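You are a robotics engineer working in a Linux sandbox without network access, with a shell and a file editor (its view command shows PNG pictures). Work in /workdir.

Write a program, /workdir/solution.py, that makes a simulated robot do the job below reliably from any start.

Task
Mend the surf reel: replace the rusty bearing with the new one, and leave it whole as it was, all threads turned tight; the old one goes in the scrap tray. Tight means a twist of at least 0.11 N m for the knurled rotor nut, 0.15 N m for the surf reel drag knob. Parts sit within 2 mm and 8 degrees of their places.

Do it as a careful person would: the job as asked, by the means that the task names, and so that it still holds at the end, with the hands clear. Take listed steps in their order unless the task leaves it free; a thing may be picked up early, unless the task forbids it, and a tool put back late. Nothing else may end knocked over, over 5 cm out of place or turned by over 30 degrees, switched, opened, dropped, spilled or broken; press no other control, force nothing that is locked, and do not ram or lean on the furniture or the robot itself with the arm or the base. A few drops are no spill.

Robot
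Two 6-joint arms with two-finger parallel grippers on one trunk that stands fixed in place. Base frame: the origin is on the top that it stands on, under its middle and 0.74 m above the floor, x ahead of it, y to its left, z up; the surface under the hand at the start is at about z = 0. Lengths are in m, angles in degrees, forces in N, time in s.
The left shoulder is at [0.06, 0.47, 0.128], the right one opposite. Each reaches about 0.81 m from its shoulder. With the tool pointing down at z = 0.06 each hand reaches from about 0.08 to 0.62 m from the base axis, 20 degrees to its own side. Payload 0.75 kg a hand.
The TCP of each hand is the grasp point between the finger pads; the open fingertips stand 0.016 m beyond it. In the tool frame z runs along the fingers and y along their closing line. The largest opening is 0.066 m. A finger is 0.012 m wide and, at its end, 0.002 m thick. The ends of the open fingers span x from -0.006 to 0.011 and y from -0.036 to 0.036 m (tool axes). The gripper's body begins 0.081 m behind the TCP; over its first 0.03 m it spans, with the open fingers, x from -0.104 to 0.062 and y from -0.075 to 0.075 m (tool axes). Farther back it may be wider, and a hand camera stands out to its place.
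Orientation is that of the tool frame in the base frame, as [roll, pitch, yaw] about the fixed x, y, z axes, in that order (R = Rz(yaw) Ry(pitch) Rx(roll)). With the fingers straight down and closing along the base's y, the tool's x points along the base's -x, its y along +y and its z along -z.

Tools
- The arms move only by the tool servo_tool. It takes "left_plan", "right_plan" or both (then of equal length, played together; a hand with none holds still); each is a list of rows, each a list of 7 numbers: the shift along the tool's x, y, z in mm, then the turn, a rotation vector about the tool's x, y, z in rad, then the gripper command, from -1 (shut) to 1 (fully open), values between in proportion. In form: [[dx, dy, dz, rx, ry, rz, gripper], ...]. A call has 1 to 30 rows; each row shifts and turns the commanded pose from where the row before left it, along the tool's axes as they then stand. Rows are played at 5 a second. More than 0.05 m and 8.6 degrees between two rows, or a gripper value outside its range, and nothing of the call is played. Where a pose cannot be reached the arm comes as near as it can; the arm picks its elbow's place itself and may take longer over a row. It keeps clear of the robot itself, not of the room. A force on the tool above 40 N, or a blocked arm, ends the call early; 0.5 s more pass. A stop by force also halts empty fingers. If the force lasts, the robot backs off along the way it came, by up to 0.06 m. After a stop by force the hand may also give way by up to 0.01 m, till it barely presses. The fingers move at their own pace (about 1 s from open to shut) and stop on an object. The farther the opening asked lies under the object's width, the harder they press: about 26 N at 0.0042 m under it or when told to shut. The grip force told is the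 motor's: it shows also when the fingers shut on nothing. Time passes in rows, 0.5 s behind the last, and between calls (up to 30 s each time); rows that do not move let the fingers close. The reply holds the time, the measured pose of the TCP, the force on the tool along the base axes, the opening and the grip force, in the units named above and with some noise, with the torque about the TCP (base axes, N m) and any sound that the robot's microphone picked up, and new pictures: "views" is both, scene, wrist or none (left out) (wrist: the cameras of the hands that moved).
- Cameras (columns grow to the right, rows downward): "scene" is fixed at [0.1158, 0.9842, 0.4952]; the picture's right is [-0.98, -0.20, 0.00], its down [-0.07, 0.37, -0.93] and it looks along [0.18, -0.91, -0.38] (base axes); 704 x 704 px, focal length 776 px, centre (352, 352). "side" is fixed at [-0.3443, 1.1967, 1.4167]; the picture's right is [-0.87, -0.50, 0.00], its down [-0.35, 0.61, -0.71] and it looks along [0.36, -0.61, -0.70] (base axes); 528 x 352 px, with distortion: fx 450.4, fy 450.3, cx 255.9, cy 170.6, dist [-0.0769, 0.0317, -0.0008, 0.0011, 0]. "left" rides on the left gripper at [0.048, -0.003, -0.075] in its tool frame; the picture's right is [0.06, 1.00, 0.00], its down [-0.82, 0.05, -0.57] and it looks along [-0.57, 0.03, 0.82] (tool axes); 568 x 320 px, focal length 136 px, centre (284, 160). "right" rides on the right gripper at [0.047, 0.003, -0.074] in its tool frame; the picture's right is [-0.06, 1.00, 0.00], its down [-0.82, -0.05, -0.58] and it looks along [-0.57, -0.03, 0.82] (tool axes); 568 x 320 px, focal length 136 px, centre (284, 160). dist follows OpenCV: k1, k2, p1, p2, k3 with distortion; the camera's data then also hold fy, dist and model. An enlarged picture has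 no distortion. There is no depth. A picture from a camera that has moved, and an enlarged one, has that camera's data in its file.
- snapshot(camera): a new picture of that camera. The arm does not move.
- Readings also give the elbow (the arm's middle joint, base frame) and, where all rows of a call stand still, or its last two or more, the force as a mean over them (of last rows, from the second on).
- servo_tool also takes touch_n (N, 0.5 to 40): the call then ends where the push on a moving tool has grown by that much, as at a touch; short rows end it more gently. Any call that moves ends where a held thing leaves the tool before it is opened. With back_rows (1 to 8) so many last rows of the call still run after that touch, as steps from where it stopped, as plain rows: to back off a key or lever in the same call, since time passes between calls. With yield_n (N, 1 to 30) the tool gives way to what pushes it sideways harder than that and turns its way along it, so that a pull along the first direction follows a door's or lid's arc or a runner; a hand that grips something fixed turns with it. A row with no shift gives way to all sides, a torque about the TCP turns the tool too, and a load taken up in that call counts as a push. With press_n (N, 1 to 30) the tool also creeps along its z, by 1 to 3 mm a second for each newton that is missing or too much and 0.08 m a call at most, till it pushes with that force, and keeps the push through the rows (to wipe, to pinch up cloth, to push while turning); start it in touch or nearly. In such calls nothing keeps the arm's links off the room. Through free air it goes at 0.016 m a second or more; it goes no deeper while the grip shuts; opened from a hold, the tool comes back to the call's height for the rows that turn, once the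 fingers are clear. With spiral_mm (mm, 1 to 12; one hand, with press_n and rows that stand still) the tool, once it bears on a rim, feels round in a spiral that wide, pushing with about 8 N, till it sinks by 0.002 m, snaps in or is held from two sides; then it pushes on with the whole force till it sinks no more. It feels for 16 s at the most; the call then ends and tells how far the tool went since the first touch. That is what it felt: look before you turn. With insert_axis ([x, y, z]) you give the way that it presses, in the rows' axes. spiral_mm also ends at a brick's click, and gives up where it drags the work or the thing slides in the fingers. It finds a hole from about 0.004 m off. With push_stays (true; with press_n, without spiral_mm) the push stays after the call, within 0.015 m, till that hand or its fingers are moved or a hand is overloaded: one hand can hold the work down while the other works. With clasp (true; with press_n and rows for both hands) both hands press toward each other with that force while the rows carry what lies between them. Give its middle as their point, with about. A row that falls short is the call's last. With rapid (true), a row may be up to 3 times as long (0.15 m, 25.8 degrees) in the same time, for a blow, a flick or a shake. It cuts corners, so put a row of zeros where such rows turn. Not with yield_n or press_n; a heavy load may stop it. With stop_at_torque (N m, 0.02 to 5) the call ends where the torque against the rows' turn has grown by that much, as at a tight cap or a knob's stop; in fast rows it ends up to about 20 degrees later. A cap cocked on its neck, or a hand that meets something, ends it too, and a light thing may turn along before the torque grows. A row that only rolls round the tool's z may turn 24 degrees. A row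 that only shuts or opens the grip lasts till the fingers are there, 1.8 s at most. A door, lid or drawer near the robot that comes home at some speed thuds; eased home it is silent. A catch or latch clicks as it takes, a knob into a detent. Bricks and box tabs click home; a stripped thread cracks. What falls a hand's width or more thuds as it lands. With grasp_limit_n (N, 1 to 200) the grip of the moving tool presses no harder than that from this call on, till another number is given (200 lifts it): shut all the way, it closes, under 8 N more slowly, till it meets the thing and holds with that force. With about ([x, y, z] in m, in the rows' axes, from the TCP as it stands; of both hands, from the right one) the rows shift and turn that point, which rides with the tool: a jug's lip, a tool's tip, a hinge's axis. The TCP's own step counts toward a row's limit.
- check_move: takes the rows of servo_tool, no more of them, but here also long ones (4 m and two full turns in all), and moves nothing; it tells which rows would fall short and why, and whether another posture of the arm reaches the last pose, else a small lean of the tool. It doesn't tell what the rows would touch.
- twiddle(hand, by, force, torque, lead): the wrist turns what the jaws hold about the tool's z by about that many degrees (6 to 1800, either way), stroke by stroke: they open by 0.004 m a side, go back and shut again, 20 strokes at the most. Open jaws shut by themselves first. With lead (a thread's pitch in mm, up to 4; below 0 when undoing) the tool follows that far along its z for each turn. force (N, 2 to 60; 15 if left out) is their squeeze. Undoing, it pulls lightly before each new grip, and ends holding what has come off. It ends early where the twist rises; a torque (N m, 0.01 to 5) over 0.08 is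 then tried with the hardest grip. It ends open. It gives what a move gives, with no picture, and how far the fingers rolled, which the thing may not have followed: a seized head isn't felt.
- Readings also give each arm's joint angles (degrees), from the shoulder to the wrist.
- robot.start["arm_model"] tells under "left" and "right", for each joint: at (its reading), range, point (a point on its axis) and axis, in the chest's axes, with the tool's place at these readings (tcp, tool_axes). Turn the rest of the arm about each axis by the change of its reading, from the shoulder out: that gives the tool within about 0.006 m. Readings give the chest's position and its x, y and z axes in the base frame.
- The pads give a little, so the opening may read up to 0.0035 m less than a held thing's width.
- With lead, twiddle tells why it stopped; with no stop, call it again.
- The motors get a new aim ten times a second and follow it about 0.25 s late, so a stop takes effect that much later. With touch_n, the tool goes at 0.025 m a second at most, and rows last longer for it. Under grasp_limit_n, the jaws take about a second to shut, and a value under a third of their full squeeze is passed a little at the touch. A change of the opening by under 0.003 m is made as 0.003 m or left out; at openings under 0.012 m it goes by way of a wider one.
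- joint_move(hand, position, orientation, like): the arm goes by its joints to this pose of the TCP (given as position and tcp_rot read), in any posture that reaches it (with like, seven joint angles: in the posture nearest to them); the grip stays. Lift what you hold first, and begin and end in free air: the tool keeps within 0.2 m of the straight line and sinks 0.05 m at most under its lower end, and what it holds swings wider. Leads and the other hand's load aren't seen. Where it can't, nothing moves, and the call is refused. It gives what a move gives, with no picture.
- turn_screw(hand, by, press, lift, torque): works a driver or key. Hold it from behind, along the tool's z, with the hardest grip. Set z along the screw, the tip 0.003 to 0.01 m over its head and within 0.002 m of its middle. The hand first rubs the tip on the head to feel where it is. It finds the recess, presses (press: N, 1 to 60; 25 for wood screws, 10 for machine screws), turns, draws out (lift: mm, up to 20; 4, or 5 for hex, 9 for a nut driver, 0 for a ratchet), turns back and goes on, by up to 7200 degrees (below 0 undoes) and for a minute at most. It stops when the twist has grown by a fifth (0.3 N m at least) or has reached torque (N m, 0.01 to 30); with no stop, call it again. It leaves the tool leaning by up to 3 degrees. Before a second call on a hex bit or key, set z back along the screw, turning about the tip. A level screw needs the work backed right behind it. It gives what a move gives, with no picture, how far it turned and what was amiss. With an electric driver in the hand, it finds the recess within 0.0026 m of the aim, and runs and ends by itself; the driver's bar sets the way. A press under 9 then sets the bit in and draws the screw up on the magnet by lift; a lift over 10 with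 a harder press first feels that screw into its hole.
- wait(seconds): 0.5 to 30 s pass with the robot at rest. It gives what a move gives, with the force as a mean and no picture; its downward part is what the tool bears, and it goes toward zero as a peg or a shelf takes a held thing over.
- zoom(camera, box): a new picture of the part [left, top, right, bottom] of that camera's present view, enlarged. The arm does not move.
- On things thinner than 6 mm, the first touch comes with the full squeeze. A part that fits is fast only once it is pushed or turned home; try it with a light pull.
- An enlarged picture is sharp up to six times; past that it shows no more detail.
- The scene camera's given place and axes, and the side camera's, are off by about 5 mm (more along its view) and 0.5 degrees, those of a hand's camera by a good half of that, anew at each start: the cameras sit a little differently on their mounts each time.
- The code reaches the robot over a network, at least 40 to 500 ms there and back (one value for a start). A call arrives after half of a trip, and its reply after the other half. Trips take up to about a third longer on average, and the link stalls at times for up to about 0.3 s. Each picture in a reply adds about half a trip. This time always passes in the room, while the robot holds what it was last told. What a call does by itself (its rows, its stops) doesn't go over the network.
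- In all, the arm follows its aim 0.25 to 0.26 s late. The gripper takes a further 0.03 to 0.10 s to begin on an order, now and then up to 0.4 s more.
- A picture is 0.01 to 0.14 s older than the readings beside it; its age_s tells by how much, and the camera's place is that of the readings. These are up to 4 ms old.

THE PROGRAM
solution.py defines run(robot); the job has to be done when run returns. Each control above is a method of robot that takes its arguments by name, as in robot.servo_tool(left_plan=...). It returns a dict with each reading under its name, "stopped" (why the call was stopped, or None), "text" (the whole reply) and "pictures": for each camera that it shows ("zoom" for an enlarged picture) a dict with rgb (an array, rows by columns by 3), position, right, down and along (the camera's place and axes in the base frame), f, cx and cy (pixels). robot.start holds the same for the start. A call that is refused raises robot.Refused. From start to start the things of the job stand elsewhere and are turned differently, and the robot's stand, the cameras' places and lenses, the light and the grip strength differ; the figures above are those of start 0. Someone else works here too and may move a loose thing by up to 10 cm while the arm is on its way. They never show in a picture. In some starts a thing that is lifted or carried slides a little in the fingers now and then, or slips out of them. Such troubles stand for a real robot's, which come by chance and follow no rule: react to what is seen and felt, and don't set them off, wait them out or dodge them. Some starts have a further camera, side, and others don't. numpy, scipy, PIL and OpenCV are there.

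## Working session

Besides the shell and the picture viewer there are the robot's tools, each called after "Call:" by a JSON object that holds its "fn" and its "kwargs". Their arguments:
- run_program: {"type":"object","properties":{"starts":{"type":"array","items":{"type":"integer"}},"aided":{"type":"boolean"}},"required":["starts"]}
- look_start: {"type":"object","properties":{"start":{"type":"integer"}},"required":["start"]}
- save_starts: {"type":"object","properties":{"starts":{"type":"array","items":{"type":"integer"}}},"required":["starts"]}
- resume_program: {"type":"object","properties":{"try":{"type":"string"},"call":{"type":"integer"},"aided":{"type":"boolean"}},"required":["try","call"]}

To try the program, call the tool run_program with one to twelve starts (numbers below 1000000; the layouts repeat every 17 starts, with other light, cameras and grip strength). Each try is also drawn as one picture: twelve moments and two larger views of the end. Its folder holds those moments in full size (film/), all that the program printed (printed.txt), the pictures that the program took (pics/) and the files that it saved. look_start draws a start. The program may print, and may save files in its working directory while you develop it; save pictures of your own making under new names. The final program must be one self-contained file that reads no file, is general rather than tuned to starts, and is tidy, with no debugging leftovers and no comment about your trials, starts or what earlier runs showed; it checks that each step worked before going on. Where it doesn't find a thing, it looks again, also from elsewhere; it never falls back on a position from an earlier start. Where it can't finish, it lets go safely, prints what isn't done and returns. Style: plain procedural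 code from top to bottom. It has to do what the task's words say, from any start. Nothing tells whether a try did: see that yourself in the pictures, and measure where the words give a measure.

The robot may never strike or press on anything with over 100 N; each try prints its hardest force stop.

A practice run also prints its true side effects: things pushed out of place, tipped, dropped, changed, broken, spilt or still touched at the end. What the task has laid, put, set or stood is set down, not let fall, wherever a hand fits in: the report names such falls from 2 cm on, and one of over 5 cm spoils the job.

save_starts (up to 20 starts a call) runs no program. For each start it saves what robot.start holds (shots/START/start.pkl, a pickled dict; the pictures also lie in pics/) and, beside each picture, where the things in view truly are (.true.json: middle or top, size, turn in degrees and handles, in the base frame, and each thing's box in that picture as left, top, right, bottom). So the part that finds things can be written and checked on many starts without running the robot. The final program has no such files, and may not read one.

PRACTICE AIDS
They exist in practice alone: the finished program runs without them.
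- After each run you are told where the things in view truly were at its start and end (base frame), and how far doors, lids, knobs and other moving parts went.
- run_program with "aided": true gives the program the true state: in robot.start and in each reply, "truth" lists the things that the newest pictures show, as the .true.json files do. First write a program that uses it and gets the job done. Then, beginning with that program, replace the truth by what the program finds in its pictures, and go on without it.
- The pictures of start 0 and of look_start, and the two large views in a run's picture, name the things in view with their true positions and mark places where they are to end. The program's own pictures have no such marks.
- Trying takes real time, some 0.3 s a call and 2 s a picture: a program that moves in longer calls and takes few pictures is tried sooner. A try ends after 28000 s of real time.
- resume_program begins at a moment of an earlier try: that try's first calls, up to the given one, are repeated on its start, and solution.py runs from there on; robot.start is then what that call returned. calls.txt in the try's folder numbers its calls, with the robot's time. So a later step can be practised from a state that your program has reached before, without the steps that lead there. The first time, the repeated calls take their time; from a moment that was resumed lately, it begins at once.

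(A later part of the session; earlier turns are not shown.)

View /workdir/v/a.png

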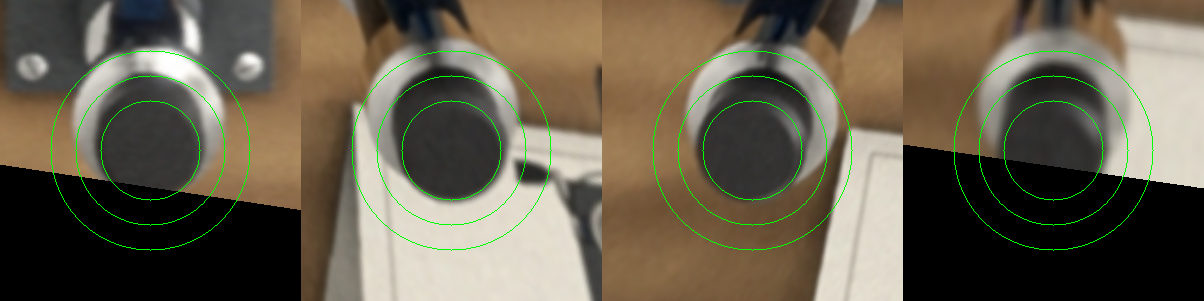

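```bash
cd /workdir && ls src && wc -l src/* && cat mk.sh && cat src/a_base.py src/b_arm.py
```

```text
a_base.py
b_arm.py
c_see.py
d_stand.py
dev.py
e_parts.py
f_plan.py
g_look.py
h_work.py
   79 src/a_base.py
  242 src/b_arm.py
  156 src/c_see.py
   99 src/d_stand.py
   79 src/dev.py
  149 src/e_parts.py
  178 src/f_plan.py
  192 src/g_look.py
  436 src/h_work.py
 1610 total
#!/bin/bash
# usage: mk.sh main.py
cd /workdir; cat src/a_base.py src/dev.py src/[b-y]_*.py $1 > solution.py; python3 -m py_compile solution.py
"""Replace the rusty bearing of the surf reel and put the reel together again."""
import itertools
from types import SimpleNamespace

import cv2
import numpy as np
from scipy.spatial.transform import Rotation

MM = 0.001
UP = np.array([0.0, 0.0, 1.0])


class GiveUp(Exception):
    """The job cannot be finished."""


class Setback(Exception):
    """A step went wrong and may be tried again."""


# ---------------------------------------------------------------- geometry

def frame(position=(0, 0, 0), rotation=np.eye(3)):
    pose = np.eye(4)
    pose[:3, :3], pose[:3, 3] = rotation, position
    return pose


def turned(vector):
    return cv2.Rodrigues(np.array(vector, float))[0]


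def turn_of(rotation):
    return Rotation.from_matrix(rotation).as_rotvec()


def carry(pose, points):
    return np.asarray(points, float) @ pose[:3, :3].T + pose[:3, 3]


def inverse(pose):
    return frame(-pose[:3, :3].T @ pose[:3, 3], pose[:3, :3].T)


def shifted(pose, shift):
    return frame(pose[:3, 3] + shift, pose[:3, :3])


def nudged(pose, step):
    """The pose shifted by step[:3] and turned about its own origin by step[3:]."""
    return frame(pose[:3, 3] + step[:3], turned(step[3:]) @ pose[:3, :3])


def gap(start, goal):
    return np.r_[goal[:3, 3] - start[:3, 3], turn_of(goal[:3, :3] @ start[:3, :3].T)]


def yawed(degrees):
    return turned(np.radians(degrees) * UP)


def downward(yaw):
    """Fingers straight down, the hand's camera looking along the heading yaw."""
    return yawed(yaw) @ np.diag([-1.0, 1.0, -1.0])


def heading(vector):
    return np.degrees(np.arctan2(vector[1], vector[0]))


def wrapped(degrees, period=360):
    return (degrees + period / 2) % period - period / 2


def circle(count):
    angles = np.linspace(0, 2 * np.pi, count, endpoint=False)
    return np.c_[np.cos(angles), np.sin(angles), np.zeros(count)]


# ---------------------------------------------------------------- arms

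JOINTS = [0, 1, 3, 4, 5, 6]
PLAY = np.radians([0.10, 0.70, 0.32, 0.15, 0.22, 0.12])   # half the friction band of each joint
FULL_WIDTH = 66 * MM
TIP = 16 * MM                                             # fingertips beyond the TCP
WRIST = np.array([0, 0, -0.2])                            # in the tool's frame
REACH = 0.594                                             # of the wrist from the shoulder


def new_hand(robot, name):
    model, chest = robot.start['arm_model'][name], np.array(robot.start['chest position'])
    axes = np.array(model['axis'])[JOINTS]
    hand = SimpleNamespace(
        robot=robot, name=name, grip=1.0, offsets=np.zeros(6), way=np.zeros(6), sag=np.zeros(6), located=False,
        load=None, hold=None,
        zero=np.radians(model['at'])[JOINTS], limits=np.radians(model['range'])[JOINTS],
        pivots=np.array(model['point'])[JOINTS] + chest, axes=axes / np.linalg.norm(axes, axis=1)[:, None],
        tool=frame(model['tcp'] + chest, Rotation.from_matrix(np.transpose(model['tool_axes'])).as_matrix()))
    note(hand, robot.start)
    hand.sent = hand.joints.copy()
    hand.first_picture = robot.start['pictures'][name]
    hand.told_mount = inverse(forward(hand, hand.joints)[0]) @ camera_pose(hand.first_picture)
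    hand.mount = hand.told_mount
    return hand


def forward(hand, joints):
    """Tool pose, Jacobian and joint places at these joint angles."""
    pose, pivots, axes = np.eye(4), np.zeros((6, 3)), np.zeros((6, 3))
    for j in range(6):
        pivots[j], axes[j] = carry(pose, hand.pivots[j]), pose[:3, :3] @ hand.axes[j]
        turn = turned(hand.axes[j] * (joints[j] - hand.zero[j]))
        pose = pose @ frame(hand.pivots[j] - turn @ hand.pivots[j], turn)
    pose = pose @ hand.tool
    return pose, np.r_[np.cross(axes, pose[:3, 3] - pivots).T, axes.T], pivots


def solve(hand, goal, joints):
    """Joint angles near the given ones that put the tool at the goal, or None."""
    for _ in range(30):
        pose, jacobian, _ = forward(hand, joints)
        miss = gap(pose, goal)
        if np.abs(miss).max() < 1e-5:
            return joints
        step = np.linalg.solve(jacobian.T @ jacobian + 1e-7 * np.eye(6), jacobian.T @ miss)
        joints = joints + step * min(1, 0.4 / np.abs(step).max())
    return None


def note(hand, reply):
    """Take over the readings of a reply."""
    read = frame(reply[hand.name + '_position'],
                 Rotation.from_euler('xyz', reply[hand.name + '_tcp_rot'], degrees=True).as_matrix())
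    coarse = np.radians(reply[hand.name + '_joint angles'])[JOINTS]
    fine = solve(hand, read, coarse)
    hand.joints = fine if fine is not None and np.abs(fine - coarse).max() < 0.01 else coarse
    hand.width = reply[hand.name + '_grip_width']
    hand.reply = reply


def tool_pose(hand):
    """Where the tool truly is, as far as the pictures have told."""
    return forward(hand, hand.joints + hand.offsets)[0]


def holding(hand):
    return hand.load is not None and abs(hand.width - hand.load.width) < 2.5 * MM


def play(hand, rows, **options):
    """Play rows. False if they ended at the torque asked for; any other stop ends the step that asked for them."""
    for first in range(0, len(rows), 30):
        plan = [[float(v) for v in row] for row in rows[first:first + 30]]
        try:
            note(hand, hand.robot.servo_tool(**{hand.name + '_plan': plan}, **options))
            trouble = hand.reply['stopped'] or 'short by' in hand.reply['text'] and 'the arm fell short'
        except hand.robot.Refused as refusal:
            trouble = str(refusal)
        if trouble and 'torque grew' in trouble:
            hand.sent = np.r_[hand.sent[:5], hand.joints[5]]
            return False
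        if trouble:
            show('STOPPED', hand)  # DEV
            hand.sent, hand.way = hand.joints.copy(), np.zeros(6)
            raise Setback(trouble)
        if hand.load and not holding(hand):
            raise Setback('the %s slipped out' % hand.load.name)
    return True


def still(hand, count=1):
    return [[0] * 6 + [hand.grip]] * count


def command(hand, aims, rest=1, wiggle=0):
    """Send the motors through these joint angles, after each twisting to and fro by the wiggle."""
    rows = []
    for aim in aims:
        step = inverse(forward(hand, hand.sent)[0]) @ forward(hand, aim)[0]
        rows.append([*step[:3, 3] / MM, *turn_of(step[:3, :3]), hand.grip])
        rows += [[0, 0, 0, 0, 0, np.radians(twist), hand.grip] for twist in (wiggle, -wiggle) if wiggle]
        hand.sent, wiggle = aim, -wiggle
    play(hand, rows + still(hand, rest))


def lead(hand, path):
    """Aims that take the joints through the path, each led by its friction band where it turns round."""
    lag, turning_point, aims = hand.sent - hand.joints, hand.joints.copy(), []
    for joints in path:
        moved = np.abs(joints - turning_point) > np.radians(0.04)
        way = np.where(moved, np.sign(joints - turning_point), hand.way)
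        lag += (way - hand.way) * PLAY
        turning_point[moved], hand.way = joints[moved], way
        aims.append(joints + lag)
    return aims


def relax(hand):
    """Stop pushing on whatever the tool touches."""
    hand.way = np.zeros(6)
    command(hand, [hand.joints + hand.sag])


def roll(hand, degrees, sink=0.0, **options):
    """Turn about the tool's own axis, clockwise from above, and advance along it."""
    count = int(np.ceil(abs(degrees) / 23))
    goal = forward(hand, hand.sent)[0] @ frame([0, 0, sink], yawed(degrees))
    hand.sent = solve(hand, goal, hand.sent + np.radians([0, 0, 0, 0, 0, degrees]))
    return play(hand, [[0, 0, sink / MM / count, 0, 0, np.radians(degrees / count), hand.grip]] * count, **options)


def stretch(hand, pose):
    return np.linalg.norm(carry(pose, WRIST) - hand.pivots[1])


def within_reach(hand, pose):
    """The pose, pointed away from the shoulder as far as the arm needs to get there."""
    axis = yawed(heading(pose[:3, 3] - hand.pivots[1])) @ [0, -1, 0]
    for lean in np.radians(np.arange(0, 45, 0.5)):
        leaned = frame(pose[:3, 3], turned(lean * axis) @ pose[:3, :3])
        if stretch(hand, leaned) <= REACH:
            break
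    return leaned


def line_to(hand, goal, stride):
    """Joint path that takes the tool straight to the goal."""
    start, joints = tool_pose(hand), hand.joints + hand.offsets
    way = gap(start, goal)
    end = posture_for(hand, within_reach(hand, goal))
    if end is None:
        raise Setback('the %s hand cannot reach %s' % (hand.name, goal[:3, 3].round(3)))
    turn = wrapped(heading(goal[:3, 1]) - heading(start[:3, 1]))
    turn += 360 * round((np.degrees((end - joints) @ forward(hand, joints)[1][5]) - turn) / 360)
    lean = turn_of(yawed(-turn) @ goal[:3, :3] @ start[:3, :3].T)
    count = int(np.ceil(max(np.linalg.norm(way[:3]) / stride, np.hypot(turn, np.degrees(np.linalg.norm(lean))) / 6.2, 1)))
    while True:
        poses = [within_reach(hand, frame(start[:3, 3] + share * way[:3],
                                          yawed(share * turn) @ turned(share * lean) @ start[:3, :3]))
                 for share in np.arange(count + 1) / count]
        if max(np.linalg.norm(gap(a, b)[3:]) for a, b in zip(poses, poses[1:])) < np.radians(6.3):
            break
        count += 1
    path = []
    for pose in poses[1:]:
        joints = solve(hand, pose, joints)
        if joints is None:
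            raise Setback('the %s hand finds no way to %s' % (hand.name, goal[:3, 3].round(3)))
        path.append(joints - hand.offsets)
    return path


def posture_for(hand, goal):
    """The elbow-up joint angles for the goal, or None."""
    swing = heading(carry(goal, WRIST) - hand.pivots[1])
    turn = wrapped(swing - heading(goal[:3, 1]) + 90)
    return solve(hand, goal, np.radians([hand.axes[0, 2] * swing, 10, 70, 0, 100, -np.sign(hand.axes[5, 2]) * turn]))


def move(hand, goal, stride=0.035, rest=1):
    command(hand, lead(hand, line_to(hand, goal, stride)), rest)


def settle(hand, goal, across=0.5 * MM, height=1.5 * MM, tilt=0.8, tries=8):
    """Close in on a nearby goal; the sticky wrist is left alone while the tilt is good enough."""
    goal = within_reach(hand, goal)
    for attempt in range(tries + 1):
        pose, jacobian, _ = forward(hand, hand.joints + hand.offsets)
        miss = gap(pose, goal)
        askew = np.degrees(np.linalg.norm(miss[3:5])) > tilt or np.degrees(abs(miss[5])) > 1.5
        level = abs(miss[2]) < height
        if np.linalg.norm(miss[:2]) < across and level and not askew:
            hand.sag = hand.sent - hand.joints - hand.way * PLAY
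            log('settled', attempt, (miss[:3] / MM).round(1), np.degrees(miss[3:]).round(1))  # DEV
            return True
        if attempt == tries:
            break
        step = np.zeros(6)
        if askew:
            step = np.linalg.solve(jacobian, miss)
        else:
            weight = np.array([1, 1, 0.15 if level else 1])
            lever = jacobian[:3, :3] * weight[:, None]
            step[:3] = np.linalg.solve(lever.T @ lever + np.diag([1e-5, 2e-3 if level else 1e-4, 1e-4]),
                                       lever.T @ (miss[:3] * weight))
        step *= min(1, np.radians(2.5) / np.abs(step).max())
        command(hand, lead(hand, [hand.joints + step]))
    log('NOT settled', (miss[:3] / MM).round(1), np.degrees(miss[3:]).round(1))  # DEV
    return False


def slide(hand, goal, stride=1.5 * MM, push=5.0, lag=4.5 * MM, wiggle=0):
    """Go to the goal in short steps. False where something holds the tool back."""
    path = line_to(hand, goal, stride)
    aims = lead(hand, path)
    places = [forward(hand, joints)[0][:3, 3] for joints in [hand.joints] + path]
    way, behind = (places[-1] - places[0]) / np.linalg.norm(places[-1] - places[0]), 0.0
    for first in range(0, len(path), 2):
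        command(hand, aims[first:first + 2], 1, wiggle)
        before, behind = behind, (places[min(first + 2, len(path))] - forward(hand, hand.joints)[0][:3, 3]) @ way
        force = -way @ hand.reply[hand.name + '_wrist_force']
        log('   slide z %.1f behind %.1f force %.1f' % (tool_pose(hand)[2, 3] / MM, behind / MM, force), (gap(goal, tool_pose(hand))[:2] / MM).round(1), np.degrees(tool_pose(hand)[:2, 2]).round(1))  # DEV
        if behind > lag or force > push * (1 if behind - before > stride / 2 else 1.8):
            return False
    return True


def set_width(hand, width):
    hand.grip = float(np.clip(2 * width / FULL_WIDTH - 1, -1, 1))
    play(hand, still(hand))



def tool_yaw(hand):
    return heading(tool_pose(hand)[:3, 1]) - 90


def wrist_angle(hand):
    return np.degrees(hand.joints[5])
```

```bash
cd /workdir && cat src/c_see.py src/d_stand.py
```

```text
# ---------------------------------------------------------------- pictures

RED, BLUE, GREY = np.array([1.0, 0, 0]), np.array([0, 0, 1.0]), np.ones(3) / 3
GREEN = np.array([0, 1.0, 0])
TINTS = {   # least and most of log(red / green) and log(blue / green)
    'wood': ((0.12, -0.60), (0.46, -0.18)), 'grey': ((-0.2, -0.23), (0.23, 0.2)), 'blue': ((-9, 0.25), (-0.2, 9)),
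    'red': ((0.45, -0.2), (9, 9)), 'brass': ((-9, -9), (9, -0.62))}


def camera_pose(picture):
    axes = np.c_[picture['right'], picture['down'], picture['along']]
    return frame(picture['position'], Rotation.from_matrix(axes).as_matrix())


def view_of(hand, picture):
    """A picture of the hand's camera with the camera's true pose."""
    joints = solve(hand, camera_pose(picture) @ inverse(hand.told_mount), hand.joints)
    joints = hand.joints if joints is None else joints
    tool = forward(hand, joints + hand.offsets)[0]
    return SimpleNamespace(
        rgb=cv2.GaussianBlur(np.asarray(picture['rgb'], np.float32), (0, 0), 0.8), joints=joints, tool=tool,
        pose=tool @ hand.mount, f=picture['f'], centre=np.array([picture['cx'], picture['cy']]) - 0.5)


def project(view, points, pose=None):
    local = carry(inverse(view.pose if pose is None else pose), points)
    return view.centre + view.f * local[..., :2] / np.maximum(local[..., 2:], 0.005)


def look(hand, points=None, margin=5):
    """A new picture, enlarged round the points if there are any."""
    if points is None:
        return keep(hand, view_of(hand, hand.robot.snapshot(camera=hand.name)['pictures'][hand.name]))
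    whole = hand.first_picture
    size = np.array(whole['rgb'].shape[1::-1])
    pixels = project(SimpleNamespace(pose=tool_pose(hand) @ hand.mount, f=whole['f'],
                                     centre=np.array([whole['cx'], whole['cy']])), points)
    low, high = np.clip(pixels.min(0) - margin, 0, size), np.clip(pixels.max(0) + margin, 0, size)
    half = size / 2 * np.clip(((high - low) / size).max(), 1 / 6, 1)
    middle = np.clip((low + high) / 2, half, size - half)
    box = [int(round(v)) for v in (*(middle - half), *(middle + half))]
    return keep(hand, view_of(hand, hand.robot.zoom(camera=hand.name, box=box)['pictures']['zoom']))


def colours(view, pixels):
    """Colours at the pixels, NaN outside the picture."""
    flat = np.clip(pixels, -9999, 9999).astype(np.float32).reshape(-1, 2)
    grid = np.resize(flat, (len(flat) // 1024 + 1, 1024, 2))
    found = cv2.remap(view.rgb, grid, None, cv2.INTER_LINEAR, borderValue=(np.nan,) * 3)
    return found.reshape(-1, 3)[:len(flat)].reshape(*pixels.shape[:-1], 3)


def tinted(rgb, tint):
    logs = np.log(rgb + 8)
    shade = logs[..., ::2] - logs[..., 1:2]
    return ((shade > TINTS[tint][0]) & (shade < TINTS[tint][1])).all(-1)


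def woodiness(rgb):
    return (rgb[..., 0] - rgb[..., 2]) / (rgb[..., 0] + rgb[..., 2] + 12)


def plan_view(view, middle, half, step):
    """The picture redrawn on the level plane through middle: rows along x, columns along y."""
    ticks = np.arange(-round(half / step), round(half / step) + 1) * step
    points = np.stack(np.meshgrid(ticks, ticks, [0.0], indexing='ij'), -1)[:, :, 0] + middle
    return colours(view, project(view, points)), points


def edge(points, along, rising, channel):
    """Rows of an outline: a point, the edge's direction, the side where the channel is brighter, the channel."""
    return np.hstack(np.broadcast_arrays(np.asarray(points, float), along, rising, channel))


def ring_edge(middle, radius, count, sign, channel):
    """A level circle; sign 1 where it is brighter outside."""
    outward = circle(count)
    return edge(middle + radius * outward, np.cross(UP, outward), sign * outward, channel)


def edge_pixels(view, outline, camera):
    points = outline[:, :3]
    pixels = project(view, points, camera)
    along = project(view, points + 1e-5 * outline[:, 3:6], camera) - pixels
    normals = along[:, ::-1] * [-1, 1] / (np.linalg.norm(along, axis=1)[:, None] + 1e-12)
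    rising = project(view, points + 1e-5 * outline[:, 6:9], camera) - pixels
    return pixels, normals * np.sign((rising * normals).sum(1))[:, None]


def nearest_edges(view, outline, pixels, normals, reach):
    """For each outline point, the distance along its normal to the best edge, and whether there is one."""
    steps = np.arange(-reach - 1, reach + 1.01, 0.5)
    profile = colours(view, pixels[:, None] + steps[:, None] * normals[:, None])
    profile = (profile * outline[:, None, 9:]).sum(2)
    slope, steps = np.nan_to_num(profile[:, 2:] - profile[:, :-2], nan=-999), steps[1:-1]
    best = np.clip((slope * np.exp(-0.5 * (steps / reach) ** 2)).argmax(1), 1, len(steps) - 2)
    before, peak, after = (slope[np.arange(len(best)), best + k] for k in (-1, 0, 1))
    found = (peak > 3) & (peak >= before) & (peak >= after) & (before > -999) & (after > -999)
    return steps[best] + 0.25 * np.clip((before - after) / (before - 2 * peak + after - 1e-9), -2, 2), found


def fit_outline(view, outline, camera_at, spread, reaches, start=None, slack=1.0):
    """Fit the parameters of camera_at(parameters), the camera's pose in the outline's frame, to the edges.

    spread is how far each parameter is expected to lie from zero. Gives the parameters, which outline
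    points lie on an edge, and the covariance of the parameters.
    """
    spread = np.array(spread, float)
    values = np.zeros(len(spread)) if start is None else start / spread
    for reach in reaches:
        pixels, normals = edge_pixels(view, outline, camera_at(values * spread))
        distance, found = nearest_edges(view, outline, pixels, normals, reach)
        slopes = np.transpose([((project(view, outline[:, :3], camera_at((values + step) * spread)) - pixels)
                                * normals).sum(1) / 1e-3 for step in np.eye(len(spread)) * 1e-3])
        change = np.zeros(len(spread))
        for scale in np.geomspace(reach, max(reach / 8, 0.5), 8):
            weights = found / (1 + ((distance - slopes @ change) / scale) ** 2) ** 2 / max(scale, 1) ** 2
            normal = slopes.T @ (weights[:, None] * slopes) + np.eye(len(spread))
            change = np.linalg.solve(normal, slopes.T @ (weights * distance) - values)
        values = values + change
    return values * spread, found & (np.abs(distance - slopes @ change) < slack), np.linalg.inv(normal) * np.outer(spread, spread)


def contrast(view, outline, pixels, normals, reach):
    """How well edges stand at the pixels, for any number of leading axes."""
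    sides = [(colours(view, pixels + k * reach * normals) * outline[:, 9:]).sum(-1) for k in (1, -1)]
    return np.tanh(np.nan_to_num(sides[0] - sides[1]) / 25).mean(-1)


def finger_outline(width):
    edges = []
    for side in (-1, 1):
        near = np.array([8.34 * MM, side * (width / 2 - 0.13 * MM), TIP])
        for start, way, lengths, rising in (
                (near + [0, side * 2.13 * MM, 0], [0.21, side * 0.417, -1], np.linspace(1, 14, 14), [1, 0, 0]),
                (near, [-1, 0, 0], np.linspace(1.2, 8.6, 10), [0, -side, 0]),
                (near - [9.82 * MM, 0, 0], [-0.357, side * 0.1, -1], np.linspace(1.5, 30, 14), [0, -side, 0])):
            edges.append(edge(start + np.outer(lengths * MM, way), way, rising, GREY))
    return np.vstack(edges)


def calibrate_mount(hand):
    """Find how the camera sits on the gripper from the outline of the open fingers."""
    outline = finger_outline(hand.width)
    view = look(hand, carry(tool_pose(hand), outline[:, :3]), 16)
    pixels, normals = edge_pixels(view, outline, hand.told_mount)
    shifts = np.array(list(itertools.product(range(-10, 11), range(-10, 11), range(-10, 11, 2)))) * MM
    scores = contrast(view, outline, project(view, outline[:, :3] - shifts[:, None], hand.told_mount), normals, 4)
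    step, good, _ = fit_outline(view, outline, lambda s: nudged(hand.told_mount, s), [4 * MM] * 3 + [0.004] * 3,
                                (6, 4, 3, 3), np.r_[shifts[scores.argmax()], 0, 0, 0])
    log('mount', hand.name, (step[:3] / MM).round(1), np.degrees(step[3:]).round(2), good.mean().round(2))  # DEV
    draw(view, outline, nudged(hand.told_mount, step), good, 'mount')  # DEV
    hand.mount = nudged(hand.told_mount, step)
    return good.mean() > 0.7


# ---------------------------------------------------------------- the stand

PLATE = np.array([[-43.7, -45.1], [146.7, -45.1], [146.7, 45.1], [-43.7, 45.1]]) * MM    # the shaft stands at the origin
PLATE_TOP = 7.1 * MM
SCREWS = np.array([[x, y, 9] for x in (-34.7, 137.7) for y in (-36.1, 36.1)]) * MM
OFFSET_SPREAD = np.radians([0.6, 0.8, 0.8, 2.5, 2.5, 2.0])


def plate_outline(eye):
    edges = [ring_edge(screw, 4.35 * MM, 12, -1, BLUE) for screw in SCREWS]
    for start, end in zip(PLATE, np.roll(PLATE, -1, 0)):
        along = np.r_[end - start, 0] / np.linalg.norm(end - start)
        outward = np.cross(along, UP)
        start = np.r_[start, 0 if (eye[:2] - start) @ outward[:2] > 0 else PLATE_TOP]
        lengths = np.arange(3 * MM, np.linalg.norm(end - start[:2]) - 2 * MM, 4.5 * MM)
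        edges.append(edge(start + np.outer(lengths, along), along, outward, RED - BLUE))
    return np.vstack(edges)


def reel_top_outline():
    return np.vstack([ring_edge(163.5 * MM * UP, 28.93 * MM, 40, -1, BLUE), ring_edge(165 * MM * UP, 23.65 * MM, 40, 1, BLUE),
                      ring_edge(167.7 * MM * UP, 16.35 * MM, 30, -1, BLUE)])


def match_plate(view, middle, yaws):
    """Pose of the plate in the plan view of a camera whose tilt is not yet known."""
    rgb, points = plan_view(view, np.r_[middle[:2], PLATE_TOP], 0.22, 2 * MM)
    wood = np.nan_to_num(np.clip((woodiness(rgb) - 0.16) / 0.06, -1, 1)).astype(np.float32)
    ticks = np.arange(-82, 83) * 2 * MM
    grid = np.stack(np.meshgrid(ticks, ticks, indexing='ij'), -1)
    best = (-np.inf, None)
    for yaw in yaws:
        outside = (np.abs(grid @ yawed(yaw)[:2, :2] - PLATE.mean(0)) - np.ptp(PLATE, axis=0) / 2).max(-1)
        pattern = (np.clip(outside / (2 * MM), -1, 1) * (np.abs(outside) < 12 * MM)).astype(np.float32)
        scores = cv2.matchTemplate(wood, pattern, cv2.TM_CCORR) / np.abs(pattern).sum()
        row, column = np.unravel_index(scores.argmax(), scores.shape)
        if scores.max() > best[0]:
            best = scores.max(), frame(points[row + 82, column + 82] * [1, 1, 0], yawed(yaw))
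    log('plate match', round(float(best[0]), 2), best[1][:2, 3], heading(best[1][:3, 0]))  # DEV
    return best[1]


def fit_stand(view, camera, tops, reaches):
    """The camera's pose in the stand's frame, or None if the stand isn't seen well."""
    plate = plate_outline(camera[:3, 3])
    outline = np.vstack([plate] + tops)
    step, good, _ = fit_outline(view, outline, lambda s: nudged(camera, s),
                                         [reaches[0] * MM] * 3 + [reaches[0] * 0.004] * 3, reaches)
    draw(view, outline, nudged(camera, step), good, 'stand')  # DEV
    log('stand fit', view.n, good[:48].sum(), good[48:len(plate)].sum(), good[len(plate):].sum(), (step[:3] / MM).round(1), np.degrees(step[3:]).round(2))  # DEV
    return nudged(camera, step) if good[:len(plate)].sum() >= 45 and good[len(plate):].sum() >= 40 * len(tops) else None


def stand_box(stand, top):
    return carry(stand, np.r_[np.c_[PLATE, np.zeros(4)], top * UP + 0.03 * circle(8)])


def first_sight(hand, rough, yaws, tops):
    """A view of the stand and the camera's pose in the stand's frame, from a rough place alone."""
    view = look(hand, stand_box(rough, 0.165), 22)
    camera = inverse(match_plate(view, rough[:3, 3], yaws)) @ view.pose
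    fitted = fit_stand(view, camera, [], (10, 8, 6, 4, 3, 3))
    if fitted is not None and tops:
        fitted = fit_stand(view, fitted, tops, (6, 4, 3, 3))
    return view, fitted


def place_stand(hand, view, camera):
    """The stand's pose in the base frame that needs the least joint offsets to explain the view."""
    seen = forward(hand, view.joints)[0] @ hand.mount @ inverse(camera)
    values = np.r_[np.zeros(6), seen[:2, 3], np.radians(heading(seen[:3, 0]))]
    for _ in range(4):
        stand = frame([*values[6:8], 0], turned(values[8] * UP))
        wanted = stand @ camera @ inverse(hand.mount)
        pose, jacobian, _ = forward(hand, view.joints + values[:6])
        slide = np.c_[np.eye(6)[:, :2], np.r_[np.cross(UP, wanted[:3, 3] - stand[:3, 3]), UP]]
        weight = 1 / np.array([2 * MM] * 3 + [0.002] * 3)
        rows = np.r_[np.c_[jacobian, -slide] * weight[:, None], np.eye(9)[:6] / OFFSET_SPREAD[:, None]]
        values += np.linalg.lstsq(rows, np.r_[gap(pose, wanted) * weight, -values[:6] / OFFSET_SPREAD], rcond=None)[0]
    return frame([*values[6:8], 0], turned(values[8] * UP))


def adopt(hand, view, camera):
    """Correct the hand's joint offsets so that the view's camera has this pose in the base frame."""
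    joints = solve(hand, camera @ inverse(hand.mount), view.joints + hand.offsets)
    if joints is None:
        return False
    hand.offsets, hand.located = joints - view.joints, True
    view.pose, view.tool = camera, camera @ inverse(hand.mount)
    return True


def locate(hand, stand, tops, top=0.165):
    """Correct the hand's pose by a new look at the stand."""
    view = look(hand, stand_box(stand, top))
    fitted = fit_stand(view, inverse(stand) @ view.pose, tops, (8, 5, 3, 3))
    return fitted is not None and adopt(hand, view, stand @ fitted)
```

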